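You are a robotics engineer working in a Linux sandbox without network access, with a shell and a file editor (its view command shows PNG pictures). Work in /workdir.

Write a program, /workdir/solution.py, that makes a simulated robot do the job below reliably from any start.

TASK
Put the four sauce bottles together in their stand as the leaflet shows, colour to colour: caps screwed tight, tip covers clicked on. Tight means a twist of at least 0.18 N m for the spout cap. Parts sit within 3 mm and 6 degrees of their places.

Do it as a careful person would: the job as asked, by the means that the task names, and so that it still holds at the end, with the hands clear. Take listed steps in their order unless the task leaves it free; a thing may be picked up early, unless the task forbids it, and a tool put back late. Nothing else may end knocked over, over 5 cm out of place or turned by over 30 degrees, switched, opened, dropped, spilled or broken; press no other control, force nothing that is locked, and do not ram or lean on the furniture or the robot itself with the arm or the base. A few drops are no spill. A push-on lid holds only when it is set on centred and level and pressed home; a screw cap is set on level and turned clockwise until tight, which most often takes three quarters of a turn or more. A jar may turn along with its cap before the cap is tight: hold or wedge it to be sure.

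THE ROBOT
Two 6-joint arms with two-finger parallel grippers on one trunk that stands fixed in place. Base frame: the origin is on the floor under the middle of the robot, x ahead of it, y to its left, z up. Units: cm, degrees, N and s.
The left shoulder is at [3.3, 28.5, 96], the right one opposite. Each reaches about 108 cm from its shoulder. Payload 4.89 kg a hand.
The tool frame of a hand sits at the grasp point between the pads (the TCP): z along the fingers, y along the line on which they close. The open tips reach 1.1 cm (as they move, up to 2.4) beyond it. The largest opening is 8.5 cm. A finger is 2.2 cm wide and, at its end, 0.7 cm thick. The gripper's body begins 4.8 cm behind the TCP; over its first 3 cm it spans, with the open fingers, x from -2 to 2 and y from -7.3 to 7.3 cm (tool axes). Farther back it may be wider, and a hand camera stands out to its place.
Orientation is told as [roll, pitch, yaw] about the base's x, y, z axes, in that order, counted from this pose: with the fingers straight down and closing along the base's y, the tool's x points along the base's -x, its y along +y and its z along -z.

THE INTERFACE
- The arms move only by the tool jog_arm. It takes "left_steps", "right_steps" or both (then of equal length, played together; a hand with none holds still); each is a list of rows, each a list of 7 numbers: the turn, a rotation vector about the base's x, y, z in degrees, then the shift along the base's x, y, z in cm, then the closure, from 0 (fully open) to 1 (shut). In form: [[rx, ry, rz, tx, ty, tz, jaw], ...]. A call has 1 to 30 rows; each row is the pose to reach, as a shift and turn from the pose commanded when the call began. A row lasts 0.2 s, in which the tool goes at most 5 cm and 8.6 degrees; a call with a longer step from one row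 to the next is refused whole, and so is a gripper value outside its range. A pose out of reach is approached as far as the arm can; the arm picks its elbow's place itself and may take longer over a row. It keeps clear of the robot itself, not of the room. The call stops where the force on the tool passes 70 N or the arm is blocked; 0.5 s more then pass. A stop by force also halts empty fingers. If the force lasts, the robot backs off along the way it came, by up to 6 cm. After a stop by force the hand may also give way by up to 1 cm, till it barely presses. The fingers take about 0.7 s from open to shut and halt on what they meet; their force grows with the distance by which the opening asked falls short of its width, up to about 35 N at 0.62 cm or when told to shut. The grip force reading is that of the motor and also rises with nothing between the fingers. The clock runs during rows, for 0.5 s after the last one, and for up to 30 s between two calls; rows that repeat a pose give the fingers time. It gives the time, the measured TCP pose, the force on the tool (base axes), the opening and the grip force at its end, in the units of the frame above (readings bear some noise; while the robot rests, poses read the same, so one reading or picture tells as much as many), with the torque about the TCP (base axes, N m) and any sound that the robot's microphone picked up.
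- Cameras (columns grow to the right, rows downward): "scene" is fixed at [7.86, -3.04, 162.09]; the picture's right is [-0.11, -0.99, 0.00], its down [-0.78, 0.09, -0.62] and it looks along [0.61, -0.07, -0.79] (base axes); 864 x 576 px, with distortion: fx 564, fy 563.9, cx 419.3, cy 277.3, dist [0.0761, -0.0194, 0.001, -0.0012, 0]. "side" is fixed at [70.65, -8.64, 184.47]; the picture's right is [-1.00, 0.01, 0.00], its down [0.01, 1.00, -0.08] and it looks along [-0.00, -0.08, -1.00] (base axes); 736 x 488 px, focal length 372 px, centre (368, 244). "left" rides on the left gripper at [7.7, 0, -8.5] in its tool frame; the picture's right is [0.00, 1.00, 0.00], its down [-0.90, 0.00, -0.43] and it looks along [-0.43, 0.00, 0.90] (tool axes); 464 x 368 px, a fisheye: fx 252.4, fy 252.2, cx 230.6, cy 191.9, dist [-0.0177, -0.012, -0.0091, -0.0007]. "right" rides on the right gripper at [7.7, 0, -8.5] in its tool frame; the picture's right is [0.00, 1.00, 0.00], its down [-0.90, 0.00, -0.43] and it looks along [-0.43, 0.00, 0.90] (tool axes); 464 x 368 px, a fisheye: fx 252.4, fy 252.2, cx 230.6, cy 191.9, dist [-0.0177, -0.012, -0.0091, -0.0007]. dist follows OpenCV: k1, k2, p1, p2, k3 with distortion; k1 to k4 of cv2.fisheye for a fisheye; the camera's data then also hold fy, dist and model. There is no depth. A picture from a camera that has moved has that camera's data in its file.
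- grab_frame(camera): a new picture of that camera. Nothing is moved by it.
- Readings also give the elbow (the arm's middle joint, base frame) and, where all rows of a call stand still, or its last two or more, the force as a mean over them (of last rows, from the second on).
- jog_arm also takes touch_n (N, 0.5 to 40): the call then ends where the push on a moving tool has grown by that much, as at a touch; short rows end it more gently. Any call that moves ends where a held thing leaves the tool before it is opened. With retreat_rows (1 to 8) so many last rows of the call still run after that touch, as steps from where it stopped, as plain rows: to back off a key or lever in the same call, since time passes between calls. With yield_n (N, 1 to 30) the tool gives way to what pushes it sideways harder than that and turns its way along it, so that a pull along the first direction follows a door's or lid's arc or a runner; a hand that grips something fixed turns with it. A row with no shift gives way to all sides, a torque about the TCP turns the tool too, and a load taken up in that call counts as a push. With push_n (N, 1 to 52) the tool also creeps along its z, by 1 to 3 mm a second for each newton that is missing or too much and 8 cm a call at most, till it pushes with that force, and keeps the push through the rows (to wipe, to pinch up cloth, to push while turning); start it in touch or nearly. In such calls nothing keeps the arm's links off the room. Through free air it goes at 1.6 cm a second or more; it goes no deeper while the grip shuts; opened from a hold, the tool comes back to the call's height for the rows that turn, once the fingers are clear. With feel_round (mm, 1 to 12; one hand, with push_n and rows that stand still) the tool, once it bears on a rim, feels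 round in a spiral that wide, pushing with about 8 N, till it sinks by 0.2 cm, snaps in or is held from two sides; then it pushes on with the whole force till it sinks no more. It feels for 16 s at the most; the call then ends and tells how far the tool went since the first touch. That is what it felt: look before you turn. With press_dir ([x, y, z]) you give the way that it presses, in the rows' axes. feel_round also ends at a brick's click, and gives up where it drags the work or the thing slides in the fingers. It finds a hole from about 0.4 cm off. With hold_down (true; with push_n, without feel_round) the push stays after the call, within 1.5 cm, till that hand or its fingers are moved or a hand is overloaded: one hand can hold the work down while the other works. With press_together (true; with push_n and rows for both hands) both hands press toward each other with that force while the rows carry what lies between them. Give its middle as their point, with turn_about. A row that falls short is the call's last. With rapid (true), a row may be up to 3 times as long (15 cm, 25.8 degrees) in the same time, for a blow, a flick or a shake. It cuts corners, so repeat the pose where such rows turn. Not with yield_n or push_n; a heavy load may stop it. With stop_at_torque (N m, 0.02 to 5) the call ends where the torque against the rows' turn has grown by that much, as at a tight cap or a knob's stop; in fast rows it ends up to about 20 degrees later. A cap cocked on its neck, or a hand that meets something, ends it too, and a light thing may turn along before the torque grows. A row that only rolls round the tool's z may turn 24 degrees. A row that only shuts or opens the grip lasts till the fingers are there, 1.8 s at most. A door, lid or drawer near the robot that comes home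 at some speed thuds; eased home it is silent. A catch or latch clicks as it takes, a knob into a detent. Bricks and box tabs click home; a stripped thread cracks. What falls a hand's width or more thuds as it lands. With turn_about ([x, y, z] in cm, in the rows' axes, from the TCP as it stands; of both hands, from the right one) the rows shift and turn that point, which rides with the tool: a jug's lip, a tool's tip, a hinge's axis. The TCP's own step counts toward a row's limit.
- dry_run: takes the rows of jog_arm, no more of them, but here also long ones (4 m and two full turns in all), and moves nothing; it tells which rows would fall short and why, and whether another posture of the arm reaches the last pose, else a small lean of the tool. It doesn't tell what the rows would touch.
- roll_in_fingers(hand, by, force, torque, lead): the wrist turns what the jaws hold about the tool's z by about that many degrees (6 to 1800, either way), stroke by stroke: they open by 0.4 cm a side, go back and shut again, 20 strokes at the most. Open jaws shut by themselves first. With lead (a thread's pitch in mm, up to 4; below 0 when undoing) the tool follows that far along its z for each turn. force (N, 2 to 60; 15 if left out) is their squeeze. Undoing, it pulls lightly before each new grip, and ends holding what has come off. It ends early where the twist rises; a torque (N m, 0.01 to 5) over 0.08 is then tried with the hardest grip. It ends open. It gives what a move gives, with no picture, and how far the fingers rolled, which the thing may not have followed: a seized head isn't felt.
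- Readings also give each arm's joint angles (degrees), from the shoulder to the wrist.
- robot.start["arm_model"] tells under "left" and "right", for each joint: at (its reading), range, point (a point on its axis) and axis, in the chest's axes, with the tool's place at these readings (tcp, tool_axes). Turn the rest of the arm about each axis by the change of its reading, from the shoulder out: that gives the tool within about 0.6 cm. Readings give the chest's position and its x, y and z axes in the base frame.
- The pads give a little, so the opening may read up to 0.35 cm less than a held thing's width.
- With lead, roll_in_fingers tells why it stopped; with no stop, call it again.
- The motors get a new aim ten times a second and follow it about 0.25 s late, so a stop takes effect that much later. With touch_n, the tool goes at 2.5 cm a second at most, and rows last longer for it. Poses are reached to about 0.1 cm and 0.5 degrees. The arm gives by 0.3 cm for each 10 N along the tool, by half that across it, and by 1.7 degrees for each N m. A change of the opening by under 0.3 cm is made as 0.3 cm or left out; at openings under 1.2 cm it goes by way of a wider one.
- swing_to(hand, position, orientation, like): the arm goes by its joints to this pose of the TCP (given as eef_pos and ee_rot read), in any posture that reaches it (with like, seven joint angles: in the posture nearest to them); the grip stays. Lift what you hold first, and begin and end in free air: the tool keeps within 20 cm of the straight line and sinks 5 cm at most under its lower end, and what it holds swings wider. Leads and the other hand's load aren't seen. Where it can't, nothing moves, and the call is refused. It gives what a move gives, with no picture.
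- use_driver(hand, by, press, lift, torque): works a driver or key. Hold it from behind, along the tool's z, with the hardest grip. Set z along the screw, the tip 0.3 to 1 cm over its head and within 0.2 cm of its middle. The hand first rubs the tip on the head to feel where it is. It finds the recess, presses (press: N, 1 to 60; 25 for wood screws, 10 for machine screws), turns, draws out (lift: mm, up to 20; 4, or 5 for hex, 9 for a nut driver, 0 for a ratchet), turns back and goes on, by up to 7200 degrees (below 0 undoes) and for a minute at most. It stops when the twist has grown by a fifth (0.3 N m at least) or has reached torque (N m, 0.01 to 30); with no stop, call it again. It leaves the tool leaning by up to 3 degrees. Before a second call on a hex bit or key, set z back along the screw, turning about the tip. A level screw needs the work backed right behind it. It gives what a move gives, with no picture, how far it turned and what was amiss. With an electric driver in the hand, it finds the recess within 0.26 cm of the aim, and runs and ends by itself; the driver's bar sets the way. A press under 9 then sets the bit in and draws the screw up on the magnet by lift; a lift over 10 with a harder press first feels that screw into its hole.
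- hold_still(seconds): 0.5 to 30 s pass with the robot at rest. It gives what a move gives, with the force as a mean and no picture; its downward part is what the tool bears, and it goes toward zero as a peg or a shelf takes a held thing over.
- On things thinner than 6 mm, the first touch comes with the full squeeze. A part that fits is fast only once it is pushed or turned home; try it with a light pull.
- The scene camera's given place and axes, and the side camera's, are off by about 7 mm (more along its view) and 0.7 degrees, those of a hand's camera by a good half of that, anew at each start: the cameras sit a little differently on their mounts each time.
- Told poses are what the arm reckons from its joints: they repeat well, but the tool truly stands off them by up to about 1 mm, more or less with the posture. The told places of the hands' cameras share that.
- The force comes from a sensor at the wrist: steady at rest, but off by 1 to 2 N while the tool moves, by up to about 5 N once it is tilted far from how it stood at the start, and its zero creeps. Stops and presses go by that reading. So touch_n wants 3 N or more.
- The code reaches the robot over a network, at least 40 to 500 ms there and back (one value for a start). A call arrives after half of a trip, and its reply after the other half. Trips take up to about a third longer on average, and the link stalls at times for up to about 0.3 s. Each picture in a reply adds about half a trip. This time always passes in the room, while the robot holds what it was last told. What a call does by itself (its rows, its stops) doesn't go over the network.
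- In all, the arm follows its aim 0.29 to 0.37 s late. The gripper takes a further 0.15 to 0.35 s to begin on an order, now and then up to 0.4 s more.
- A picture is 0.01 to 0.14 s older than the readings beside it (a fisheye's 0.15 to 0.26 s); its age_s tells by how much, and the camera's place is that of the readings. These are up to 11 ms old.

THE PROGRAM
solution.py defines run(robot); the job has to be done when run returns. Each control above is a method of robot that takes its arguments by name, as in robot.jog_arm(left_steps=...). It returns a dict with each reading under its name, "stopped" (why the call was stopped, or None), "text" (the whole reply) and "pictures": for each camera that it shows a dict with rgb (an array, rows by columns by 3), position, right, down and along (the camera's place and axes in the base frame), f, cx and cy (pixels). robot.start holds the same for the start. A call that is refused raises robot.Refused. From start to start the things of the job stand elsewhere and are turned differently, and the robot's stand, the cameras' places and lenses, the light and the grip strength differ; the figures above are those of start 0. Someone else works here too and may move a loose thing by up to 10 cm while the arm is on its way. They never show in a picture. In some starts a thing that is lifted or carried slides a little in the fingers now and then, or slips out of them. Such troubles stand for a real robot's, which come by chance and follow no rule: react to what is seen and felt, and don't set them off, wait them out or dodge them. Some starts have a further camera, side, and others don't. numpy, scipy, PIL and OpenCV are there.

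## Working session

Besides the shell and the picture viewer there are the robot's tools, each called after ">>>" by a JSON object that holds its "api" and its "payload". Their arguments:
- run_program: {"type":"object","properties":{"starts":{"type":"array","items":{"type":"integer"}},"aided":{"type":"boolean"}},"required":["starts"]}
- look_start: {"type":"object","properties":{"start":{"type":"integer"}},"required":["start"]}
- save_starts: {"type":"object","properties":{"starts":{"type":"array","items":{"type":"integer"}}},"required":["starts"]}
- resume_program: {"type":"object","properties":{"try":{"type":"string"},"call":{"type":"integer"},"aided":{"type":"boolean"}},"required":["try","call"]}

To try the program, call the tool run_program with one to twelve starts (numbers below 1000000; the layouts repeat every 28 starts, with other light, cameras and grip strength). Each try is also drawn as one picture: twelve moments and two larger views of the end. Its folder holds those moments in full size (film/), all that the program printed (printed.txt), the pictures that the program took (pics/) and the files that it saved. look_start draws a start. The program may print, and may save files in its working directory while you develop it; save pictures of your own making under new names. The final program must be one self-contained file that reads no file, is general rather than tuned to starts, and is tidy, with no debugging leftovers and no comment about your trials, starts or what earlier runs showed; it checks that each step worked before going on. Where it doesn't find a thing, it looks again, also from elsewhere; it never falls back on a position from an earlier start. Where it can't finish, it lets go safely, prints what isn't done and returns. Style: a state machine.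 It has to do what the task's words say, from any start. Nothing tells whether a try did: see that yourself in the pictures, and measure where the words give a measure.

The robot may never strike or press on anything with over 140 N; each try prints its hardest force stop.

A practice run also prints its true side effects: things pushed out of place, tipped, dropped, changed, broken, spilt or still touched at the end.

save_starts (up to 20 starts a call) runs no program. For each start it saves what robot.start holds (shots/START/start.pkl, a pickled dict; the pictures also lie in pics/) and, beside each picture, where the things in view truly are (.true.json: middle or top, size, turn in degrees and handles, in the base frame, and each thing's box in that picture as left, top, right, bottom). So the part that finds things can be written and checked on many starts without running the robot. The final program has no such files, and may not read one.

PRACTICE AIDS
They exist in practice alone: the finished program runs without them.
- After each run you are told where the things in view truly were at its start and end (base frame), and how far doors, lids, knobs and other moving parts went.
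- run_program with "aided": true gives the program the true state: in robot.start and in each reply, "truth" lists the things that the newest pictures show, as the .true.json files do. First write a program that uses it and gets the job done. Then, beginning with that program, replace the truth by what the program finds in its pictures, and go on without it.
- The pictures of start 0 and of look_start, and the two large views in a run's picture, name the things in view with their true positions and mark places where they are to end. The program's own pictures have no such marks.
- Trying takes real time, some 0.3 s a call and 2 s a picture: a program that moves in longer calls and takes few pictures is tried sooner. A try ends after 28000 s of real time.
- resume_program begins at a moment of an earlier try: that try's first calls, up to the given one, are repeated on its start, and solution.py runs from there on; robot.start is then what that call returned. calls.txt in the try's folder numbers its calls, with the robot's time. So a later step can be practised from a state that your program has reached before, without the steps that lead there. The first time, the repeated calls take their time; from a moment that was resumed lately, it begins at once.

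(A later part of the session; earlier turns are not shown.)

```bash
cd /workdir/dev; cat src/7_plan*; cat src/2_parts*
```

```text
# --------------------------------------------------------------------------- planning grasps

# A way to take a part: the most that it is good for, the height of the pads over the part's base, the width
# there, the opening to come with, how far the tips reach past that point, and by how much they close askew of
# straight across. With holds that stop short of the point, the fingers feel their way further down.
# The uses are "fit", "raise" (stand it up on a free spot) and "move" (lay it down where it is easier to take).
Hold = namedtuple("Hold", "use height width opening depth skew", defaults=[0])
HOLDS = {kind: [Hold(*hold) for hold in holds] for kind, holds in {
    "bottle": [("fit", 12.4, 3.4, 5.5, 0.7), ("raise", 9.3, 5.0, 7.4, 1.2), ("raise", 9.3, 5.0, 6.2, 1.2),
               ("move", 6.0, 5.0, 6.6, 0.9), ("move", 2.5, 5.0, 6.6, 0.9)],
    "seal": [("fit", 0.25, 0.75, 1.6, 0.25), ("fit", 0.25, 0.75, 1.8, -0.1), ("move", 0.25, 4.4, 5.6, -0.1)],
    "valve": [("fit", 1.55, 1.2, 3.0, 0.42), ("raise", 0.72, 3.5, 4.8, 0.5)],
    "cap": [("fit", 1.5, 4.5, 5.7, 0.9), ("move", 1.1, 4.8, 6.2, 0.9, 26), ("move", 4.1, 2.2, 3.6, 0.6),
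            ("move", 4.1, 2.2, 3.8, 0.6, 40)],
    "cover": [("fit", 0.95, 1.32, 2.7, 0.58), ("move", 0.9, 1.8, 3.0, 0.5, 90), ("move", 0.9, 1.9, 3.2, 0.5, 25),
              ("move", 0.9, 2.1, 3.3, 0.5, 55), ("move", 0.9, 1.8, 2.8, -0.3, 90), ("move", 0.9, 1.3, 2.4, -0.3)],
}.items()}
RIGHTS_ITSELF = {"bottle": 0, "seal": 0, "valve": 50, "cap": 25, "cover": 0}  # from this tilt, when let go
MOST_LEAN, GROUND_GAP = 55.0, 0.1
# Where the held part hovers for the last look: how far over the top of what it goes on, and how far beside it.
HOVER = {"bottle": (1.5, 0.0), "seal": (4.0, 3.0), "valve": (4.0, 2.5), "cap": (4.5, 2.7), "cover": (2.2, 4.0)}
CAP_BACKDROP, LABEL_BACKDROP = (4.2, 14.0), (8.7, 0.0)
TOPS = {"bottle": 3.8, "seal": 13.0, "valve": 13.0, "cap": 14.3, "cover": 17.25}  # over the cup's floor

Grasp = namedtuple("Grasp", "arm hold pose approach held purpose cost")
Drop = namedtuple("Drop", "pose part")


def tidied(part):
    """The part with a tilt that is within the noise of a plain one set to that."""
    for tilt in (0, 90, 180):
        if abs(part.tilt - tilt) < LEAST_TILT:
            return part.moved(part.middle, sin(radians(tilt)) * unit(part.axis * FLAT) + cos(radians(tilt)) * UP)
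    return part


def orientations(part, hold, level):
    """Tool orientations whose pads fit a hold; level is a direction to count from for an upright part."""
    first = unit(np.cross(part.axis, UP)) if abs(part.axis[2]) < 0.999 else level
    if hold.skew:
        angles = {hold.skew, 180 - hold.skew, 180 + hold.skew, 360 - hold.skew}
        closings = [turn(UP * angle) @ first for angle in angles]
    else:
        closings = [turn(part.axis * angle) @ first for angle in range(0, 360, 15)]
    for closing in closings:
        if abs(closing[2]) < 0.52:
            for pitch in span(60, 7.5):
                forward = turn(closing * pitch) @ unit(closing * closing[2] - UP)
                yield np.array([np.cross(closing, forward), closing, forward]).T


def grip_pose(part, hold, rotation, to_ground, side=0):
    """The pose with a hold's point between the pads and the fingers clear of all else; None if there is none."""
    point = part.point(hold.height) + rotation[:, 1] * side * SEAL_OFFSET
    tip = reach_of_tips(hold.width)
    fingers = np.vstack([hand_balls(round(hold.width + 0.3, 1)), hand_balls(hold.opening)])
    fingers = fingers[fingers[:, 2] > -4]
    in_line = rotation[:, 2] @ part.axis < -0.997
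    aside, rise = grid(span(0 if in_line else 0.8, 0.2), np.arange(0, 0.9, 0.08)).T[..., None]
    positions = point - rotation[:, 2] * (tip - hold.depth) + aside * rotation[:, 0] + rise * UP
    off_middle, _, along = ((point - positions) @ rotation).T
    usable = (np.abs(off_middle) <= 0.85) & (tip - along >= min(0.6 * hold.depth, 0.33, hold.depth - 0.1))
    positions = positions[usable][np.argsort((np.abs(off_middle) + 2 * rise[:, 0])[usable])]
    points = positions[:, None] + fingers[:, :3] @ rotation.T
    free = to_ground(points) if part.kind == "seal" else np.minimum(to_ground(points), part.distance(points))
    positions = positions[(free - fingers[:, 3]).min(1) >= GROUND_GAP]
    return Pose(positions[0], rotation) if len(positions) else None


def centred(held, hold, side):
    """A part in the tool frame, as the closing pads have lined it up."""
    axis = held.axis if hold.skew else unit(held.axis * [1, 0, 1])
    point = held.point(hold.height) * [1, 0, 1] - [0, side * SEAL_OFFSET, 0]
    return held.moved(point + axis * (held.shape.height / 2 - hold.height), axis)


def strain(joints):
    """A cost for joints near the ends of their ranges."""
    spare = np.minimum(joints - JOINT_RANGE[:, 0], JOINT_RANGE[:, 1] - joints)
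    return np.maximum(1 - spare / 12, 0).sum() * 1.5 + abs(joints[5]) / 200


def upright(rotation, held):
    """The nearest tool orientation in which a held part's axis points up."""
    return turn(swing(rotation @ held.axis, UP)) @ rotation


def hover_over(held, rotation, seat, shun=CAP_BACKDROP):
    """The pose from which the camera sees both a held part and its seat.

    The line of sight past a cover keeps off a circle (radius, height) round the seat that has its colour.
    """
    over, beside = HOVER[held.kind]
    height = TOPS[held.kind] + over + held.shape.height / 2
    away, sight = -unit(rotation[:, 0] * FLAT), rotation @ (held.middle - CAMERA_PLACE)
    if held.kind == "cover":
        beside = max(beside, shun[0] + (height - shun[1]) * (sight @ away) / min(sight[2], -1))
    middle = at_height(seat.middle, CUP_FLOOR + height) + away * beside * (rotation[2, 0] > -0.3)
    return Pose(middle - rotation @ held.middle, rotation)


def over_cover(rotation, cover):
    """The pose in which the shut finger tips, pointing straight down, touch a fitted cover."""
    return Pose(cover.top + UP * reach_of_tips(0.0), plumb(rotation))


def plan_fitting(arm, held, sauce):
    """The orientation in which a held part goes into its seat best; None if there is none."""
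    room, options = arm.room, []
    seat = room.seat(held.kind, sauce)
    for yaw in range(0, 360, 15):
        rotation = upright(aim(room.stand.yaw + yaw), held)
        final, hover = Pose(seat.middle - rotation @ held.middle, rotation), hover_over(held, rotation, seat)
        poses = [final, hover]
        if held.kind == "cover":
            poses += [hover_over(held, rotation, seat, LABEL_BACKDROP), over_cover(rotation, seat).shifted(UP * 3)]
        joints = [arm.joints(pose) for pose in poses]
        if all(entry is not None for entry in joints):
            off_front = angle_between((rotation[:, 0] - 2 * rotation[:, 2]) * FLAT, -room.stand.v)
            options.append((max(map(strain, joints)) + off_front / 60, yaw, final, hover))
    width = HOLDS[held.kind][0].opening
    for _, _, final, hover in sorted(options):
        if (arm.clearance([final, hover], width, skip=room.stack(sauce)).min() > 0.4
                and arm.clearance([hover], width, held).min() > 0.8):
            return final.rotation
    return None


def free_spots(room, part):
    """Places with much room round them that the right hand reaches from straight above, the best first."""
    spots = table_map(room, TABLE_TOP)[::5, ::5]
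    spots[..., 2] = room.floor_under(spots)
    free = np.minimum(room.to_things(spots + UP, [part]), room.to_steps(spots) + 1.5)
    free = np.minimum(free, room.inside_table(spots) - 1.5)
    reach = norm((spots - ARM_BASE["right"]) * FLAT)
    score = np.minimum(free, 8) + 3 - norm((spots - part.middle) * FLAT) / 40 - np.maximum(reach - 74, 0) / 8
    return peaks(score * (free > part.shape.radius + 2.2) * (reach > 48) * (reach < 86), spots, 0, 5)[:8]


def plan_drop(arm, held, hold, rotation, part, sauce, follow_up):
    """Where and how to set down a part that is held in an orientation; None if there is no good way.

    With follow_up it must be possible to take the part from there and get on with it.
    """
    for spot in free_spots(arm.room, part):
        options = []
        for yaw in range(0, 360, 20):
            turned = turn(UP * yaw) @ rotation
            pose = Pose(spot - turned @ held.middle, turned)
            body = placed(np.vstack([hand_balls(hold.opening), hand_balls(round(hold.width, 1)), held.balls()]), *pose)
            pose = pose.shifted(UP * (spot[2] + GROUND_GAP - (body[:, 2] - body[:, 3]).min()))
            joints = arm.joints(pose)
            if joints is not None:
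                top_end = (turned @ held.axis) * FLAT
                options.append((strain(joints) - top_end @ unit(ARM_BASE["right"] - spot), yaw, pose))
        tried = 0
        for _, _, pose in sorted(options):
            things, ground = arm.clearance([pose, pose.shifted(UP * APPROACH)], hold.opening, held, [part]).min(1)
            if things < 1.0 or ground < 0:
                continue
            lying = held.carried(*pose)
            if lying.tilt <= RIGHTS_ITSELF[part.kind] + 1:
                lying = lying.moved(lying.point(0) + UP * lying.shape.height / 2, UP)
            lying = lying.resting_on(spot[2])
            if not follow_up or plan_grasp([arm if arm.hand == "right" else arm.other], lying, sauce, part):
                return Drop(pose, lying)
            tried += 1
            if tried == 3:
                break
    return None


def drop_rotation(grasp_rotation, held, purpose):
    """The orientation, apart from its yaw, in which a held part is set down."""
    if purpose != "raise":
        return grasp_rotation
    rotation = upright(FINGERS_DOWN, held)
    excess = max(angle_between(rotation[:, 2], -UP) - MOST_LEAN, 0)
    return turn(unit(np.cross(rotation[:, 2], -UP)) * excess) @ rotation


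def purposes(part, hold, rotation):
    """What a grasp can be used for, with a cost for each."""
    slant, firm = angle_between(rotation[:, 2], -part.axis), hold.use != "move"
    if hold.use == "fit" and slant <= {"cover": MOST_LEAN, "seal": 4}.get(part.kind, 1):
        yield "fit", (slant / 40) ** 2 + (1.5 if rotation[:, 0] @ part.axis < -0.2 else 0)
    if firm and slant <= MOST_LEAN + RIGHTS_ITSELF[part.kind]:
        lever = abs(hold.height - BULK[part.kind])
        yield "raise", 6 + lever + (min(slant, MOST_LEAN) / 40) ** 2 + max(slant - MOST_LEAN, 0) / 12
    elif firm and part.tilt > 150 and slant < MOST_LEAN + 100:
        yield "raise", 6 + slant / 20
    if part.tilt > 10 or not firm:
        yield "move", 20


def plan_grasp(arms, part, sauce, instead_of=None):
    """The best way to take a part; None if there is none.

    instead_of is the part's present self when this looks ahead to a place where it is to be laid.
    """
    room, skip, part = arms[0].room, [part, instead_of], tidied(part)
    options = []
    for rank, hold in enumerate(HOLDS[part.kind]):
        sides = (1, -1) if part.kind == "seal" and hold.use == "fit" else (0,)
        for rotation in orientations(part, hold, room.table.v):
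            cost = 2 * rank + (angle_between(rotation[:, 2], -UP) / 40) ** 2 + 6 * abs(rotation[2, 1])
            if part.kind == "seal":
                cost += 3 * abs(rotation[:, 1] @ room.table.u)
            for (purpose, extra), arm, side in product(purposes(part, hold, rotation), arms, sides):
                if purpose != "move" or not instead_of:
                    total = cost + extra + (2 if arm.hand == "left" else 0)
                    options.append((total, len(options), arm, hold, rotation, side, purpose))
    best = None
    for cost, _, arm, hold, rotation, side, purpose in sorted(options):
        if best and cost >= best.cost:
            break
        if arm.joints(Pose(part.point(hold.height) - rotation[:, 2] * 1.5, rotation)) is None:
            continue
        pose = grip_pose(part, hold, rotation, room.to_ground, side)
        if pose is None:
            continue
        approach = pose.shifted(APPROACH * unit(UP - rotation[:, 2]))
        things, ground = arm.clearance(line(approach, pose, 1.2) + [approach], hold.opening, skip=skip).min(1)
        if things < 0.15 or ground < 0.05:
            continue
        cost += 3 * max(1.2 - things, 0) + max(strain(arm.joints(entry)) for entry in (pose, approach))
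        cost += abs(arm.joints(approach) - arm.stance.joints).max() / 150
        cost += abs((part.point(hold.height) - pose.position) @ rotation[:, 0])
        cost += sum(3 * (failed.hold == hold) + 2 * (failed.arm is arm) for failed in room.failed_grasps
                    if np.less(failed.pose.gap(pose), (4.0, 25)).all())
        if best and cost >= best.cost:
            continue
        held = centred(part.relative_to(*pose), hold, side)
        if purpose == "fit":
            possible = plan_fitting(arm, held, sauce) is not None
        else:
            possible = plan_drop(arm, held, hold, drop_rotation(rotation, held, purpose), instead_of or skip[0], sauce,
                                 follow_up=purpose == "move")
        if possible:
            best = Grasp(arm, hold, pose, approach, held, purpose, cost)
    return best


# The hand that holds a bottle comes from the front, leaning over its camera; the other twists the cap from above.
BODY_HEIGHT, BODY_OPENING, BODY_GRIP, STROKE = 79.8, 5.8, 4.6, 60.0
Teamwork = namedtuple("Teamwork", "holder body before twister skirt above")


def plan_tightening(arms, sauce):
    """How one hand can hold a bottle while the other twists its cap; None if they cannot."""
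    room, hold = arms[0].room, HOLDS["cap"][0]
    cap, stack, overreach = room.seat("cap", sauce), room.stack(sauce), reach_of_tips(hold.width) - hold.depth
    for holder, twister in (arms, arms[::-1]):
        for lean, depth in product((62, 68, 56), (1.2, 1.5)):
            rotation = aim(room.stand.yaw + 90, lean, room.stand.yaw + 90)
            body = Pose(at_height(cap.middle, BODY_HEIGHT) - room.stand.v * depth, rotation)
            before = body.shifted(-7 * rotation[:, 2])
            if holder.clearance(line(before, body, 1.5) + [before], BODY_OPENING, skip=stack).min() < 0.1:
                continue
            outward, options = azimuth_of(cap.middle - ARM_BASE[twister.hand]), []
            for slant, off, flip in product(range(0, 41, 5), range(0, 360, 15), (0, 180)):
                rotation = aim(outward + off + flip, slant, outward + off)
                skirt = Pose(cap.point(hold.height) - rotation[:, 2] * overreach, rotation)
                poses = [skirt.turned(-UP * angle, cap.middle) for angle in np.linspace(0, STROKE + 15, 6)]
                poses += [pose.shifted(UP * 6) for pose in poses[::5]]
                joints = [twister.joints(pose) for pose in poses]
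                if all(entry is not None for entry in joints) and np.abs(np.diff(joints[:6], axis=0)).max() < 40:
                    options.append((slant / 15 + max(map(strain, joints)), len(options), poses))
            holding = holder.balls(body, BODY_OPENING)
            for _, _, poses in sorted(options):
                if twister.clearance(poses, hold.opening, skip=stack, other=holding).min() > 0.2:
                    return Teamwork(holder, body, before, twister, poses[0], poses[6])
    return None
# --------------------------------------------------------------------------------- the parts

class Shape:
    """A solid of revolution, given by its outline as (radius, height) corners."""

    STEP, BORDER = 0.04, 1.0

    def __init__(self, outline):
        self.outline = np.array(outline, float)
        self.radius, self.height = self.outline.max(0)
        self.size = hypot(self.radius, self.height / 2)
        radii = np.arange(0, self.radius + self.BORDER, self.STEP)
        heights = np.arange(-self.BORDER, self.height + self.BORDER, self.STEP)
        closed = self.outline
        if closed[0, 0] == 0:
            closed = np.vstack([closed[1:-1], closed[-2:0:-1] * [-1, 1]])
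        closed = closed.astype(np.float32)
        self.field = np.array([[-cv2.pointPolygonTest(closed, (r, h), True) for h in heights] for r in radii])
        self.limit = np.array([[0, -self.BORDER], [radii[-1], heights[-1]]])

    def distance(self, radius, height):
        """The signed distance to the surface."""
        r, h = np.minimum(radius, self.limit[1, 0]), np.clip(height, *self.limit[:, 1])
        inside = map_coordinates(self.field, [r / self.STEP, (h + self.BORDER) / self.STEP], order=1, mode="nearest")
        return inside + np.hypot(radius - r, height - h)


BOTTLE_RADIUS, BOTTLE_HEIGHT, SHOULDER, NECK_RADIUS, MOUTH_RADIUS = 2.5, 13.0, 11.2, 1.7, 1.45
LABEL_BAND = (5.7, 9.7)
SEAL_RADIUS, SEAL_CORD, SEAL_OFFSET = 2.05, 0.25, 1.88  # the last: from its middle to that of a grip on its cord
SHAPES = {
    "bottle": Shape([(0, 0), (BOTTLE_RADIUS, 0), (BOTTLE_RADIUS, SHOULDER), (NECK_RADIUS, SHOULDER),
                     (NECK_RADIUS, BOTTLE_HEIGHT), (0, BOTTLE_HEIGHT)]),
    "seal": Shape([(SEAL_RADIUS + SEAL_CORD * cos(a), SEAL_CORD + SEAL_CORD * sin(a))
                   for a in np.radians(np.arange(0, 360, 45))]),
    "valve": Shape([(0, 0), (1.42, 0), (1.42, 0.6), (1.75, 0.6), (1.75, 0.85), (0.6, 0.85), (0.6, 1.7),
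                    (0.33, 1.95), (0, 1.95)]),
    "cap": Shape([(0, 0), (2.21, 0), (2.21, 2.2), (1.6, 2.74), (1.22, 2.74), (0.57, 4.6), (0.33, 4.6), (0.33, 5.4),
                  (0, 5.5)]),
    "cover": Shape([(0, 0), (0.66, 0), (0.66, 1.48), (0.47, 1.8), (0, 1.8)]),
}
SHAPES["head"] = Shape([(0, 0), (SEAL_RADIUS + 0.1, 0), (SEAL_RADIUS + SEAL_CORD, SEAL_CORD),
                        *(SHAPES["cap"].outline[1:] + [0, 2 * SEAL_CORD])])  # a cap with the seal under it
SAUCES = ("brown", "yellow", "red", "green")
SEATS = {"bottle": 0.0, "seal": 11.2, "valve": 12.35, "cap": 11.7, "cover": 16.3}  # bases over the cup's floor

TABLE_TOP, TABLE_DEPTH = 72.0, 76.0
TRAY_FLOOR, TRAY_RIM, RIB_TOP, RIB_HALF = 72.6, 73.5, 73.4, (1.4, 2.8)
RIM_INSET, RIM_HALF_WIDTH = 0.35, 0.5
STAND_HALF, CUP_FLOOR, CUP_RIM, CUP_RADII = np.array([14.4, 5.0, 2.4]), 73.0, 76.8, (2.65, 2.9)
CUPS = np.array([[u, 0.7, 0.0] for u in (-10.65, -3.55, 3.55, 10.65)])
STAND_LABELS = np.array([[u, -4.16, 2.2] for u in (-10.59, -3.53, 3.53, 10.59)])
LABEL_HALF, LABEL_LEAN = (3.28, 1.0), 18.0
LEAFLET_WIDTH, LEAFLET_LENGTH, LEAFLET_LEAN, LEAFLET_FOOT = 42.0, 30.0, 25.0, 20.0


def colour_of(kind, sauce):
    return {"seal": "black", "valve": "blue"}.get(kind, sauce)


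class Part:
    """A part with its middle and its axis, which points up once the part is in its place."""

    def __init__(self, kind, colour, middle, axis=UP):
        self.kind, self.colour, self.shape = kind, colour, SHAPES[kind]
        self.middle, self.axis = np.array(middle, float), unit(axis)

    def __str__(self):
        return f"{self.colour} {self.kind}"

    def moved(self, middle, axis=None):
        return Part(self.kind, self.colour, middle, self.axis if axis is None else axis)

    def carried(self, position, rotation):
        """The part that is given in a tool's frame, in the base frame."""
        return self.moved(position + rotation @ self.middle, rotation @ self.axis)

    def relative_to(self, position, rotation):
        return self.moved(rotation.T @ (self.middle - position), rotation.T @ self.axis)

    def point(self, height):
        """The point on the axis at a height over the part's own base."""
        return self.middle + self.axis * (height - self.shape.height / 2)

    @property
    def top(self):
        return self.point(self.shape.height)

    @property
    def tilt(self):
        return angle_between(self.axis, UP)

    @property
    def lowest(self):
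        radii, heights = self.shape.outline.T
        slope = sqrt(max(0.0, 1 - self.axis[2] ** 2))
        return self.point(0)[2] + (heights * self.axis[2] - radii * slope).min()

    def resting_on(self, floor):
        return self.moved(self.middle + UP * (floor - self.lowest))

    def distance(self, points):
        offset = points - self.point(0)
        height = offset @ self.axis
        return self.shape.distance(np.sqrt(np.maximum((offset ** 2).sum(-1) - height ** 2, 0)), height)

    def miss(self, origin, rays):
        """By how much each ray passes the part's coloured surface; below zero where it meets it."""
        if self.kind == "bottle":
            return self.miss_label(origin, rays)
        along = (rays @ (self.middle - origin))[:, None]
        for count, half in ((21, self.shape.size), (9, self.shape.size / 10)):
            along = along + np.linspace(-half, half, count)
            distance = self.distance(origin + along[..., None] * rays[:, None])
            along = np.take_along_axis(along, distance.argmin(1)[:, None], 1)
        return distance.min(1)

    def miss_label(self, origin, rays):
        offset, rise = origin - self.point(np.mean(LABEL_BAND)), rays @ self.axis
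        sideways = rays - rise[:, None] * self.axis
        slope = norm(sideways) + 1e-9
        nearest = -(sideways @ offset) / slope ** 2
        radius = norm(offset - (offset @ self.axis) * self.axis + nearest[:, None] * sideways)
        entry = nearest - np.sqrt(np.maximum(BOTTLE_RADIUS ** 2 - radius ** 2, 0.05)) / slope
        beyond = (np.abs(offset @ self.axis + entry * rise) - np.ptp(LABEL_BAND) / 2) * slope
        return np.maximum(radius - BOTTLE_RADIUS + 0.07, beyond)

    def circles(self, rings, count):
        """Points on circles round the axis, each circle given as (radius, height)."""
        first, second = across(self.axis)
        angles = np.linspace(0, 2 * np.pi, count, endpoint=False)[:, None]
        return np.array([self.point(h) + r * (first * np.cos(angles) + second * np.sin(angles)) for r, h in rings])

    def balls(self):
        """Points on the outline, as balls without a radius."""
        rings = [(r, h) for r, h in self.shape.outline if r > 0]
        if self.kind == "bottle":
            rings += [(self.shape.radius, h) for h in (2.5, 5, 7.5)]
        return np.pad(self.circles(rings, 8).reshape(-1, 3), ((0, 0), (0, 1)))


class Room:
    """What is known of the table and of the things on it."""

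    def __init__(self):
        self.table = None
        self.table_width = None
        self.stand = None
        self.order = None
        self.leaflet = None
        self.trays = []
        self.ribs = []
        self.loose = []
        self.fitted = {}
        self.failed_grasps = []

    @property
    def parts(self):
        return self.loose + list(self.fitted.values())

    def cup(self, colour):
        return at_height(self.stand.point(CUPS[self.order.index(colour)]), CUP_FLOOR)

    def seat(self, kind, sauce):
        """A part as it sits once it is fitted."""
        bottle = self.fitted.get(("bottle", sauce))
        foot = at_height(bottle.middle, CUP_FLOOR) if bottle else self.cup(sauce)
        return Part(kind, colour_of(kind, sauce), foot + UP * (SEATS[kind] + SHAPES[kind].height / 2))

    def over_cup(self, part, sauce, within=1.5):
        return bool(norm((part.middle - self.cup(sauce)) * FLAT) < within)

    def stack(self, sauce):
        return [part for (_, name), part in self.fitted.items() if name == sauce]

    def move_stand(self, stand):
        """Take over a new place of the stand; what stands in it has gone along if it has really moved."""
        if self.stand and norm(stand.point(CUPS) - self.stand.point(CUPS)).max() > 0.25:
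            for part in self.fitted.values():
                part.middle = stand.point(self.stand.local(part.middle))
        self.stand = stand

    def move_stack(self, sauce, point):
        for part in self.stack(sauce):
            part.middle = at_height(point, part.middle[2])

    def floor_under(self, points):
        on_tray = sum((np.abs(frame.local(points)[..., :2]) < half).all(-1) for frame, half in self.trays)
        return TABLE_TOP + (TRAY_FLOOR - TABLE_TOP) * (on_tray > 0)

    def inside_table(self, points):
        """How far points lie inside the table's outline."""
        half = np.array([self.table_width, TABLE_DEPTH]) / 2
        return -box_distance(self.table.local(points)[..., :2] - half, half)

    def to_walls(self, points):
        local = self.table.local(points)
        return np.minimum(self.table_width - local[..., 0], TABLE_DEPTH - local[..., 1])

    def to_leaflet(self, points):
        u, v, z = np.moveaxis(self.leaflet.local(points), -1, 0)
        lean = radians(LEAFLET_LEAN)
        excess = np.stack([np.abs(u) - LEAFLET_WIDTH / 2, np.maximum(z * sin(lean) - v * cos(lean), v - LEAFLET_FOOT),
                           z - LEAFLET_LENGTH * cos(lean)], -1)
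        return norm(np.maximum(excess, 0)) + np.minimum(excess.max(-1), 0)

    def to_stand(self, points):
        local = self.stand.local(points)
        return np.minimum(box_distance(local - [0, 0, 1.6], [*STAND_HALF[:2], 1.6]),
                          box_distance(local - [0, CUPS[0, 1], STAND_HALF[2]], [13.6, CUP_RADII[1], STAND_HALF[2]]))

    def to_ground(self, points):
        """The distance to the table top, the trays and their ribs."""
        height = points[..., 2]
        nearest = height - TABLE_TOP
        for frame, half in self.trays:
            outside = box_distance(frame.local(points)[..., :2], half)
            for beside, top in ((outside, TRAY_FLOOR), (np.abs(outside + RIM_INSET) - RIM_HALF_WIDTH, TRAY_RIM)):
                over = height - top
                nearest = np.minimum(nearest, np.hypot(np.maximum(beside, 0), np.maximum(over, 0))
                                     + np.minimum(np.maximum(beside, over), 0))
        for frame in self.ribs:
            nearest = np.minimum(nearest, box_distance(frame.local(points), [*RIB_HALF, RIB_TOP - TABLE_TOP - 0.1]))
        return nearest

    def to_steps(self, points):
        """The level distance to the table's edge, the trays' rims and the ribs."""
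        nearest = [self.inside_table(points)]
        nearest += [np.abs(box_distance(frame.local(points)[..., :2], half) + RIM_INSET) - RIM_HALF_WIDTH
                    for frame, half in self.trays]
        nearest += [box_distance(frame.local(points)[..., :2], RIB_HALF) for frame in self.ribs]
        return np.min(nearest, 0)

    def to_things(self, points, skip=()):
        """The distance to walls, leaflet, stand and parts, less a margin for what is known only roughly."""
        nearest = np.minimum(np.minimum(self.to_walls(points), self.to_leaflet(points)) - 0.4, self.to_stand(points))
        for part in self.parts:
            near = norm(points - part.middle) < part.shape.size + 8
            if part not in skip and near.any():
                nearest[near] = np.minimum(nearest[near], part.distance(points[near]))
        return nearest

    def hides(self, eye, point, skip=()):
        """Whether the leaflet, the stand or a bottle with its parts is in the line of sight to a point."""
        small = [part for part in self.loose if part.kind != "bottle"]
        line = np.linspace(eye, point + unit(eye - point), 80)
        return bool((np.minimum(self.to_things(line, [*skip, *small]), 9)[self.to_walls(line) > 1] < 0.3).any())
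```

```bash
cd /workdir/dev; cat src/5_fits*
```

```text
# ----------------------------------------------------------- finding things by their colours

# For each kind: the tilts at which it comes to rest (with a cost for the rare ones), the height of the
# middle of its outline over its base, and the least and the most area of that outline.
RESTS = {"bottle": {0: 0, 90: 0}, "valve": {0: 0, 143: 3, 180: 6}, "cap": {0: 0, 90: 0, 121: 0},
         "cover": {90: 0, 0: 0, 180: 0.5}}
BULK = {"bottle": 7.7, "seal": 0.25, "valve": 0.7, "cap": 1.8, "head": 2.3, "cover": 0.9}
AREAS = {"bottle": (12.0, 27.0), "valve": (3.5, 14.0), "cap": (9.0, 25.0), "cover": (1.2, 4.5)}
LEAST_COVERAGE = {"valve": 0.88, "cap": 0.7, "cover": 0.15}
LYING_HEIGHT = {"bottle": 3.8, "valve": 0.8, "cap": 2.0, "cover": 0.7}

Fit = namedtuple("Fit", "part cost error")
LOOSEST_FIT = 1.8  # the mean distance in pixels between a part's outline and its edges in the picture
UNLIKELY = 6.0  # the cost of taking it that a part leans on a rim, or has slid in the fingers
INNER_WEIGHT = 0.4  # what a colour's border counts inside an outline, where gloss and shade may have eaten into it
LEAST_TILT = 7.0  # the least tilt that can be told from noise


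def sightings(view, room, kind, colour):
    """Spots where a picture shows a blob of a part's colour and size that no known tall thing explains."""
    spots = []
    for blob in view.blobs(colour):
        spot = view.on_level(blob.ray, TABLE_TOP + LYING_HEIGHT[kind])
        spot = view.on_level(blob.ray, room.floor_under(spot) + LYING_HEIGHT[kind])
        least, most = AREAS[kind]
        if (least < blob.solid_angle * norm(spot - view.origin) ** 2 < most and blob.wholeness > 0.75
                and room.inside_table(spot) > 0 and not room.hides(view.origin, spot)):
            spots.append(spot)
    return spots


def find_parts(views, room, kind, colour, count):
    """Up to count loose parts of a kind and colour, the ones that are seen best."""
    spots = [(spot, 1 / view.scale(spot)) for view in views for spot in sightings(view, room, kind, colour)]
    found = []
    while spots and len(found) < count:
        places, weights = map(np.array, zip(*spots))
        near = norm(places[:, None] - places) < 1.5
        group = near[(near @ weights).argmax()]
        spot = np.average(places[group], 0, weights[group])
        spots = [entry for entry in spots if norm(entry[0] - spot) > 2.5]
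        if not any(other.colour == colour and other.distance(spot[None])[0] < 0.3 for other in room.parts):
            fit = fit_resting(Part(kind, colour, spot), spot, views, room)
            if fit and fit.error < 1.2:
                found.append(fit.part)
    return found


def outlines(part, spot, views):
    """For each picture that shows a part's colour about a spot: the rays along the border of that colour."""
    sights = []
    reach = (3.4 if part.kind == "bottle" else hypot(part.shape.radius, part.shape.height - BULK[part.kind])) + 0.8
    for view in views:
        way, distance = unit(spot - view.origin), norm(spot - view.origin)
        blobs = [blob for blob in view.blobs(part.colour) if len(blob.border) > 8
                 and (norm(blob.border - way) * distance < reach).mean() > 0.3]
        if blobs:
            blob = max(blobs, key=lambda blob: blob.solid_angle)
            rays = blob.border[norm(blob.border - way) * distance < reach]
            sights.append((view, rays[::len(rays) // 60 + 1]))
    return sights


def adjust(part, sights, expectation, inner_weight=1.0):
    """Shift and tilt a part until its outline runs along the rays, within what is expected of it."""
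    first, second = across(part.axis)

    def trial(change):
        return part.moved(part.middle + change[:3], part.axis + change[3] * first + change[4] * second)

    def misses(candidate):
        pixels = [candidate.miss(view.origin, rays) / view.scale(part.middle) for view, rays in sights]
        return [np.maximum(miss, miss * inner_weight) for miss in pixels]

    def errors(change):
        candidate = trial(change - 1)
        weighted = [np.sign(miss) * np.sqrt(np.log1p(2 * miss ** 2) * 25 / max(len(miss), 25))
                    for miss in misses(candidate)]
        return np.concatenate(weighted + [expectation(candidate)])

    result = least_squares(errors, np.ones(5), diff_step=3e-3, max_nfev=20, ftol=1e-3,
                           x_scale=[1, 1, 1, 0.4, 0.4])
    fitted = trial(result.x - 1)
    return Fit(fitted, result.cost, np.minimum(np.abs(np.concatenate(misses(fitted))), 4).mean())


def snap(part, views, expectation):
    """Fit a part to the edges next to its outline; None if the outline is not in view."""
    fit = None
    for reach in (4, 3):
        edges = [(view, view.blob(border, reach).border) for view in views for border in borders(view.silhouette(part))]
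        edges = [(view, rays[::len(rays) // 80 + 1]) for view, rays in edges if len(rays) > 8]
        if edges:
            fit = adjust(part, edges, expectation)
            part = fit.part
    return fit


def match(part, sights, expectation):
    """Fit a part to the border of its colour, and then to the edges next to it."""
    rough = adjust(part, sights, expectation, INNER_WEIGHT)
    fine = part.kind != "bottle" and snap(rough.part, [view for view, _ in sights], expectation) or rough
    return Fit(fine.part, fine.cost + rough.cost, max(fine.error, rough.error))


def close_to(part, shift, tilt, axes=np.eye(3), cost=0.0):
    """The expectation that a part keeps its pose, give or take shifts and tilts along some axes."""
    return lambda candidate: np.r_[(candidate.middle - part.middle) @ axes / shift,
                                   (candidate.axis - part.axis) @ axes / np.radians(tilt), sqrt(2 * cost)]


def coverage(part, views):
    """The share of a part's silhouette that shows its colour."""
    inside = [view.tints[part.colour][(view.silhouette(part) > 0) & view.open] for view in views]
    return sum(pixels.sum() for pixels in inside) / max(sum(map(len, inside)), 1)


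def confirm(part, views, expectation):
    """A part whose colour is washed out or runs into that of others, by its edges alone; None if they do not fit."""
    fit = snap(part, views, expectation)
    return fit.part if fit and fit.error < LOOSEST_FIT else None


def slit_depth(valve, view):
    """How clearly a picture shows a dark spot on the top of a valve."""
    pixel = view.scale(valve.top)
    smooth = cv2.GaussianBlur(view.light, (0, 0), 0.12 / pixel)
    xx, yy, xy = (cv2.Sobel(smooth, -1, *orders) for orders in ((2, 0), (0, 2), (1, 1)))
    dip = ((xx + yy) / 2 - np.hypot((xx - yy) / 2, xy)) * (0.6 / pixel) ** 2
    return sample(dip, view.project(valve.top) + grid(span(0.3, 0.05), span(0.3, 0.05)) / pixel).max()


def shows_bore(view, end, axis):
    """Whether a picture shows a dark hole, with a brighter rim all round, in one end of a cover."""
    rims = ring(0.42, 0.22, 24) + grid(span(0.15, 0.05), span(0.15, 0.05), [0])[:, None, None]
    sectors = np.split(end + rims @ np.array([*across(axis), axis]), 6, axis=2)
    return np.min([contrast([view], sector) for sector in sectors], 0).max() > 0.24


def foot_edges(bottle, view):
    """How clearly a picture shows the two sides of a bottle near its foot."""
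    aside, foot = unit(np.cross(bottle.axis, bottle.middle - view.origin)), [bottle.point(0.5), bottle.point(3.7)]
    sides = np.array([edge(*(foot + BOTTLE_RADIUS * way), 0.3 * way) for way in (aside, -aside)])
    return np.abs(contrast([view], sides, limit=0.3)).sum()


def doubt(part, views):
    """A cost for a pose that the outline cannot tell from another, by the marks on the part's ends."""
    cost = 0.0
    for view in views:
        slant = angle_between(view.origin - part.middle, part.axis)
        if part.kind == "bottle":
            cost -= 40 * foot_edges(part, view) * (abs(slant - 90) < 50)
        elif view.scale(part.top) > 0.085:
            continue
        elif part.kind == "valve" and slant < 60:
            cost += 4 * (1.7 - min(slit_depth(part, view), 4))
        elif part.kind == "cover" and slant < 50:
            cost += UNLIKELY * shows_bore(view, part.top, part.axis)
        elif part.kind == "cover" and slant > 115:
            cost -= UNLIKELY * shows_bore(view, part.point(0), part.axis)
    return cost


def fit_resting(part, spot, views, room):
    """The pose of a part that rests on the table or a tray about a spot; None if no picture shows it."""
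    views = sorted((view for view in views if view.shows(spot) and not room.hides(view.origin, spot, [part])),
                   key=lambda view: view.scale(spot))[:3]
    sights = outlines(part, spot, views)
    if not sights:
        return None
    floor, fits = room.floor_under(spot), []
    centres = (spot, sights[0][0].on_level(sights[0][1].mean(0), floor + LYING_HEIGHT[part.kind]))

    def laid(centre, axis):
        return part.moved(centre + axis * (part.shape.height / 2 - BULK[part.kind]), axis).resting_on(floor)

    for tilt, rarity in RESTS[part.kind].items():
        def at_rest(candidate, tilt=radians(tilt), rarity=rarity):
            axis = sin(tilt) * unit(candidate.axis * FLAT) + cos(tilt) * UP
            return np.r_[(candidate.lowest - floor) / 0.05, (candidate.axis - axis) / 0.02, sqrt(2 * rarity)]

        guesses = [laid(centre, sin(radians(tilt)) * heading(azimuth) + cos(radians(tilt)) * UP)
                   for centre, azimuth in product(centres, range(0, 360, 20) if tilt % 180 else (0,))]
        guesses.sort(key=lambda guess: sum(np.abs(guess.miss(view.origin, rays)).mean() for view, rays in sights))
        fits.append(match(guesses[0], sights, at_rest))
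        first = fits[-1].part
        if tilt == 90:
            for angle in (90, 180, 270) if part.kind == "bottle" else (180,):
                fits.append(match(laid(first.point(BULK[part.kind]), turn(UP * angle) @ first.axis), sights, at_rest))
        elif tilt % 180:
            fits.append(match(next(guess for guess in guesses if guess.axis * FLAT @ first.axis < 0), sights, at_rest))

    def cost(fit):
        return fit.cost + doubt(fit.part, views)

    fits = sorted((fit._replace(part=fit.part.resting_on(floor)) for fit in fits), key=cost)
    if part.kind != "bottle" and room.to_steps(fits[0].part.middle) < part.shape.size:
        fits += [match(fit.part, sights, close_to(fit.part, (1.0, 1.0, 0.3), 15.0, cost=UNLIKELY)) for fit in fits]
    return min(fits, key=cost)


def fit_expected(part, views, *expectations):
    """The pose of a part that meets one of some expectations best; None if no picture shows it about there."""
    sights = outlines(part, part.point(BULK[part.kind]), views)
    if not sights:
        return None
    fit = min((match(part, sights, expectation) for expectation in expectations), key=lambda fit: fit.cost)
    return fit.part if fit.error < LOOSEST_FIT else None


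# Circular edges, each (radius, 1 if it is brighter outside else -1).
MOUTH_EDGES = ((MOUTH_RADIUS, 1),)
FLANGE_EDGES, FLANGE_HEIGHT = ((SHAPES["valve"].radius, -1),), 0.82


def fit_ring(views, centre, edges, reach, layer="light", limit=0.6):
    """The centre of level circular edges, and their contrast."""
    gap = max(0.08, 1.2 * min(view.scale(centre) for view in views))
    pattern = np.concatenate([ring(radius + side * gap, radius - side * gap) for radius, side in edges], 1)
    frame, score = search(pattern, lambda pairs: contrast(views, pairs, layer, limit), Frame(centre, 0),
                          [(reach, gap), (reach, gap), FIXED])
    return frame.origin, score


def cord_contrast(views, middles, axes):
    """For many poses of a seal: how much darker its cord is than what lies on either side of it."""
    first = unit(np.cross(axes, [1, 0, 0]))
    outward = ring(1, 1, 32)[0] @ np.stack([first, np.cross(axes, first), axes], 1)
    cord, total = middles[:, None] + (SEAL_RADIUS - 0.04) * outward, 0
    for view, side in product(views, (1, -1)):
        aside = side * unit(np.cross(np.cross(axes[:, None], outward), cord - view.origin))
        pairs = np.stack([cord + aside * (SEAL_CORD + gap) for gap in (0.11, -0.11)], 1)
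        total = total + contrast([view], pairs, limit=0.6)
    return total / (2 * len(views))


def fit_seal(views, families):
    """The seal that shows best among some families of poses; None if none shows well.

    Each family is a function from changes to middles and axes, the changes' reaches, and the trust in it.
    """
    seal, best = None, 0.2
    for poses, reaches, trust in families:
        found = differential_evolution(lambda changes: -trust * cord_contrast(views, *poses(changes.T)),
                                       np.outer(reaches, (-1, 1)), seed=0, popsize=40, tol=0.002, recombination=0.9,
                                       strategy="randtobest1bin", polish=False, vectorized=True, updating="deferred")
        if -found.fun > best:
            middles, axes = poses(found.x[None])
            seal, best = Part("seal", "black", middles[0], axes[0]), -found.fun
    return seal


def refit_seal(seal, views, room):
    """A loose seal on a bottle, on its ribs or on the ground; it takes two pictures to tell that it leans."""
    sight = views[0].origin - seal.middle

    def poses(changes, floor=None):
        middles, axes = seal.middle + changes[:, :3] * FLAT, unit(changes[:, [2, 3, 3]] * FLAT + UP)
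        floor = floor or room.floor_under(middles + SEAL_RADIUS * unit(axes * FLAT))
        rise = floor + SEAL_CORD + SEAL_RADIUS * norm(axes * FLAT) - seal.middle[2]
        return middles + np.outer(rise, sight / sight[2]), axes

    if seal.lowest > CUP_RIM:
        return fit_seal(views, [(partial(poses, floor=CUP_FLOOR + height), (1, 1, slope, slope), 1.0)
                                for height, slope in ((SHOULDER, 0.6), (BOTTLE_HEIGHT, 0))])
    flat = [(partial(poses, floor=floor), (1, 1, 0, 0), 1.0) for floor in (RIB_TOP, room.floor_under(seal.middle))]
    return fit_seal(views, flat + [(poses, (1, 1, 1.2, 1.2), 0.93)] * (len(views) > 1))


def refit_held_seal(seal, view, tool_axes):
    """A seal that is held by its cord, as it was taken or else turned about that point."""
    lever = tool_axes[:, 1] * SEAL_OFFSET * np.sign((seal.middle - view.origin) @ tool_axes[:, 1])

    def poses(changes):
        turns = Rotation.from_rotvec(changes[:, 3:] @ tool_axes.T[:2], degrees=True)
        return seal.middle - lever + turns.apply(lever) + changes[:, :3] @ tool_axes.T, turns.apply(seal.axis)

    return fit_seal([view], [(poses, (0.6, 0.3, 0, 0, 0), 1.0), (poses, (0.8, 0.04, 0.7, 25, 25), 0.88)])


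def find_mouth(views, expected):
    """The middle of a standing bottle's mouth; None if it is not about where it is expected."""
    centre, score = fit_ring(views, expected, MOUTH_EDGES, 1.0)
    return centre if score > 0.1 else None


def find_flange(views, valve):
    """The middle of a fitted valve's flange; None if it is not about where it is expected."""
    centre, score = fit_ring(views, valve.point(FLANGE_HEIGHT), FLANGE_EDGES, 1.0, "chroma", 2.0)
    return centre if score > 0.15 else None


def refit(part, views, room):
    """A loose part as close pictures show it; None if it is not there."""
    if part.kind == "seal":
        return refit_seal(part, views, room)
    if part.kind == "bottle" and part.tilt < 10:
        mouth = find_mouth(views, part.top)
        if mouth is not None:
            return part.moved(at_height(mouth, part.middle[2]))
    if part.lowest > CUP_RIM:
        return fit_expected(part, views, close_to(part, 0.5, 12.0))
    fit = fit_resting(part, part.point(BULK[part.kind]), views, room)
    if fit and fit.error < LOOSEST_FIT:
        return fit.part
    seen = confirm(part, views, close_to(part, (0.2, 0.2, 0.05), (6.0, 6.0, 1.0)))
    return seen if seen and coverage(seen, views) > 0.45 else None


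def refit_held(part, view, tool_axes):
    """A part between the pads, along which it may have slid and about whose line it may have turned."""
    if part.kind == "seal":
        return refit_held_seal(part, view, tool_axes)
    sight = unit(part.middle - view.origin)
    steady = close_to(part, (0.12, 0.04, 0.02), (1.5, 0.7, 1.5),
                      np.array([np.cross(tool_axes[:, 1], sight), tool_axes[:, 1], sight]).T)
    slid = close_to(part, (0.3, 0.04, 0.7), (15.0, 0.7, 15.0), tool_axes, UNLIKELY)
    if part.kind == "bottle":
        return fit_expected(part, [view], steady, slid)
    sights, guesses = outlines(part, part.point(BULK[part.kind]), [view]), [(part, steady), (part, slid)]
    guesses += [(adjust(part, sights, expected, INNER_WEIGHT).part, expected) for expected in (steady, slid) if sights]
    fits = filter(None, (snap(guess, [view], expected) for guess, expected in guesses))
    seen, _, error = min(fits, key=lambda fit: fit.cost, default=Fit(part, np.inf, np.inf))
    if error > 1.3 or coverage(seen, [view]) < LEAST_COVERAGE[part.kind]:
        return None
    return seen.moved(seen.middle, -seen.axis) if part.kind == "cover" and doubt(seen, [view]) > 0 else seen


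def locate_fitted(part, view):
    """A point on the axis of a fitted part; None if it is not about where it is expected."""
    if part.kind == "bottle":
        return find_mouth([view], part.top)
    if part.kind == "seal":
        seen = refit_seal(part, [view], None)
        return seen.middle if seen and seen.middle[2] - part.middle[2] < 0.55 else None
    if part.kind == "valve":
        return find_flange([view], part)
    if part.kind == "cap":
        head = Part("head", part.colour, part.middle - UP * SEAL_CORD)
        seen = fit_expected(head, [view], close_to(head, (0.5, 0.5, 0.02), 0.3))
        return seen and seen.middle
    return part.middle if coverage(part, [view]) > 0.4 else None


def detect(views, room, kind, colour, count):
    """Up to count loose parts of a kind and colour that are not known yet."""
    if kind == "seal":
        found = find_seals(views, room)
    elif kind == "bottle":
        found = [bottle for bottle in find_bottles(views, room) if bottle.colour == colour]
    else:
        found = []
    found = [part for part in found if all(norm(part.middle - other.middle) > 3 for other in room.parts)]
    return found[:count] if found or kind == "seal" else find_parts(views, room, kind, colour, count)
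```

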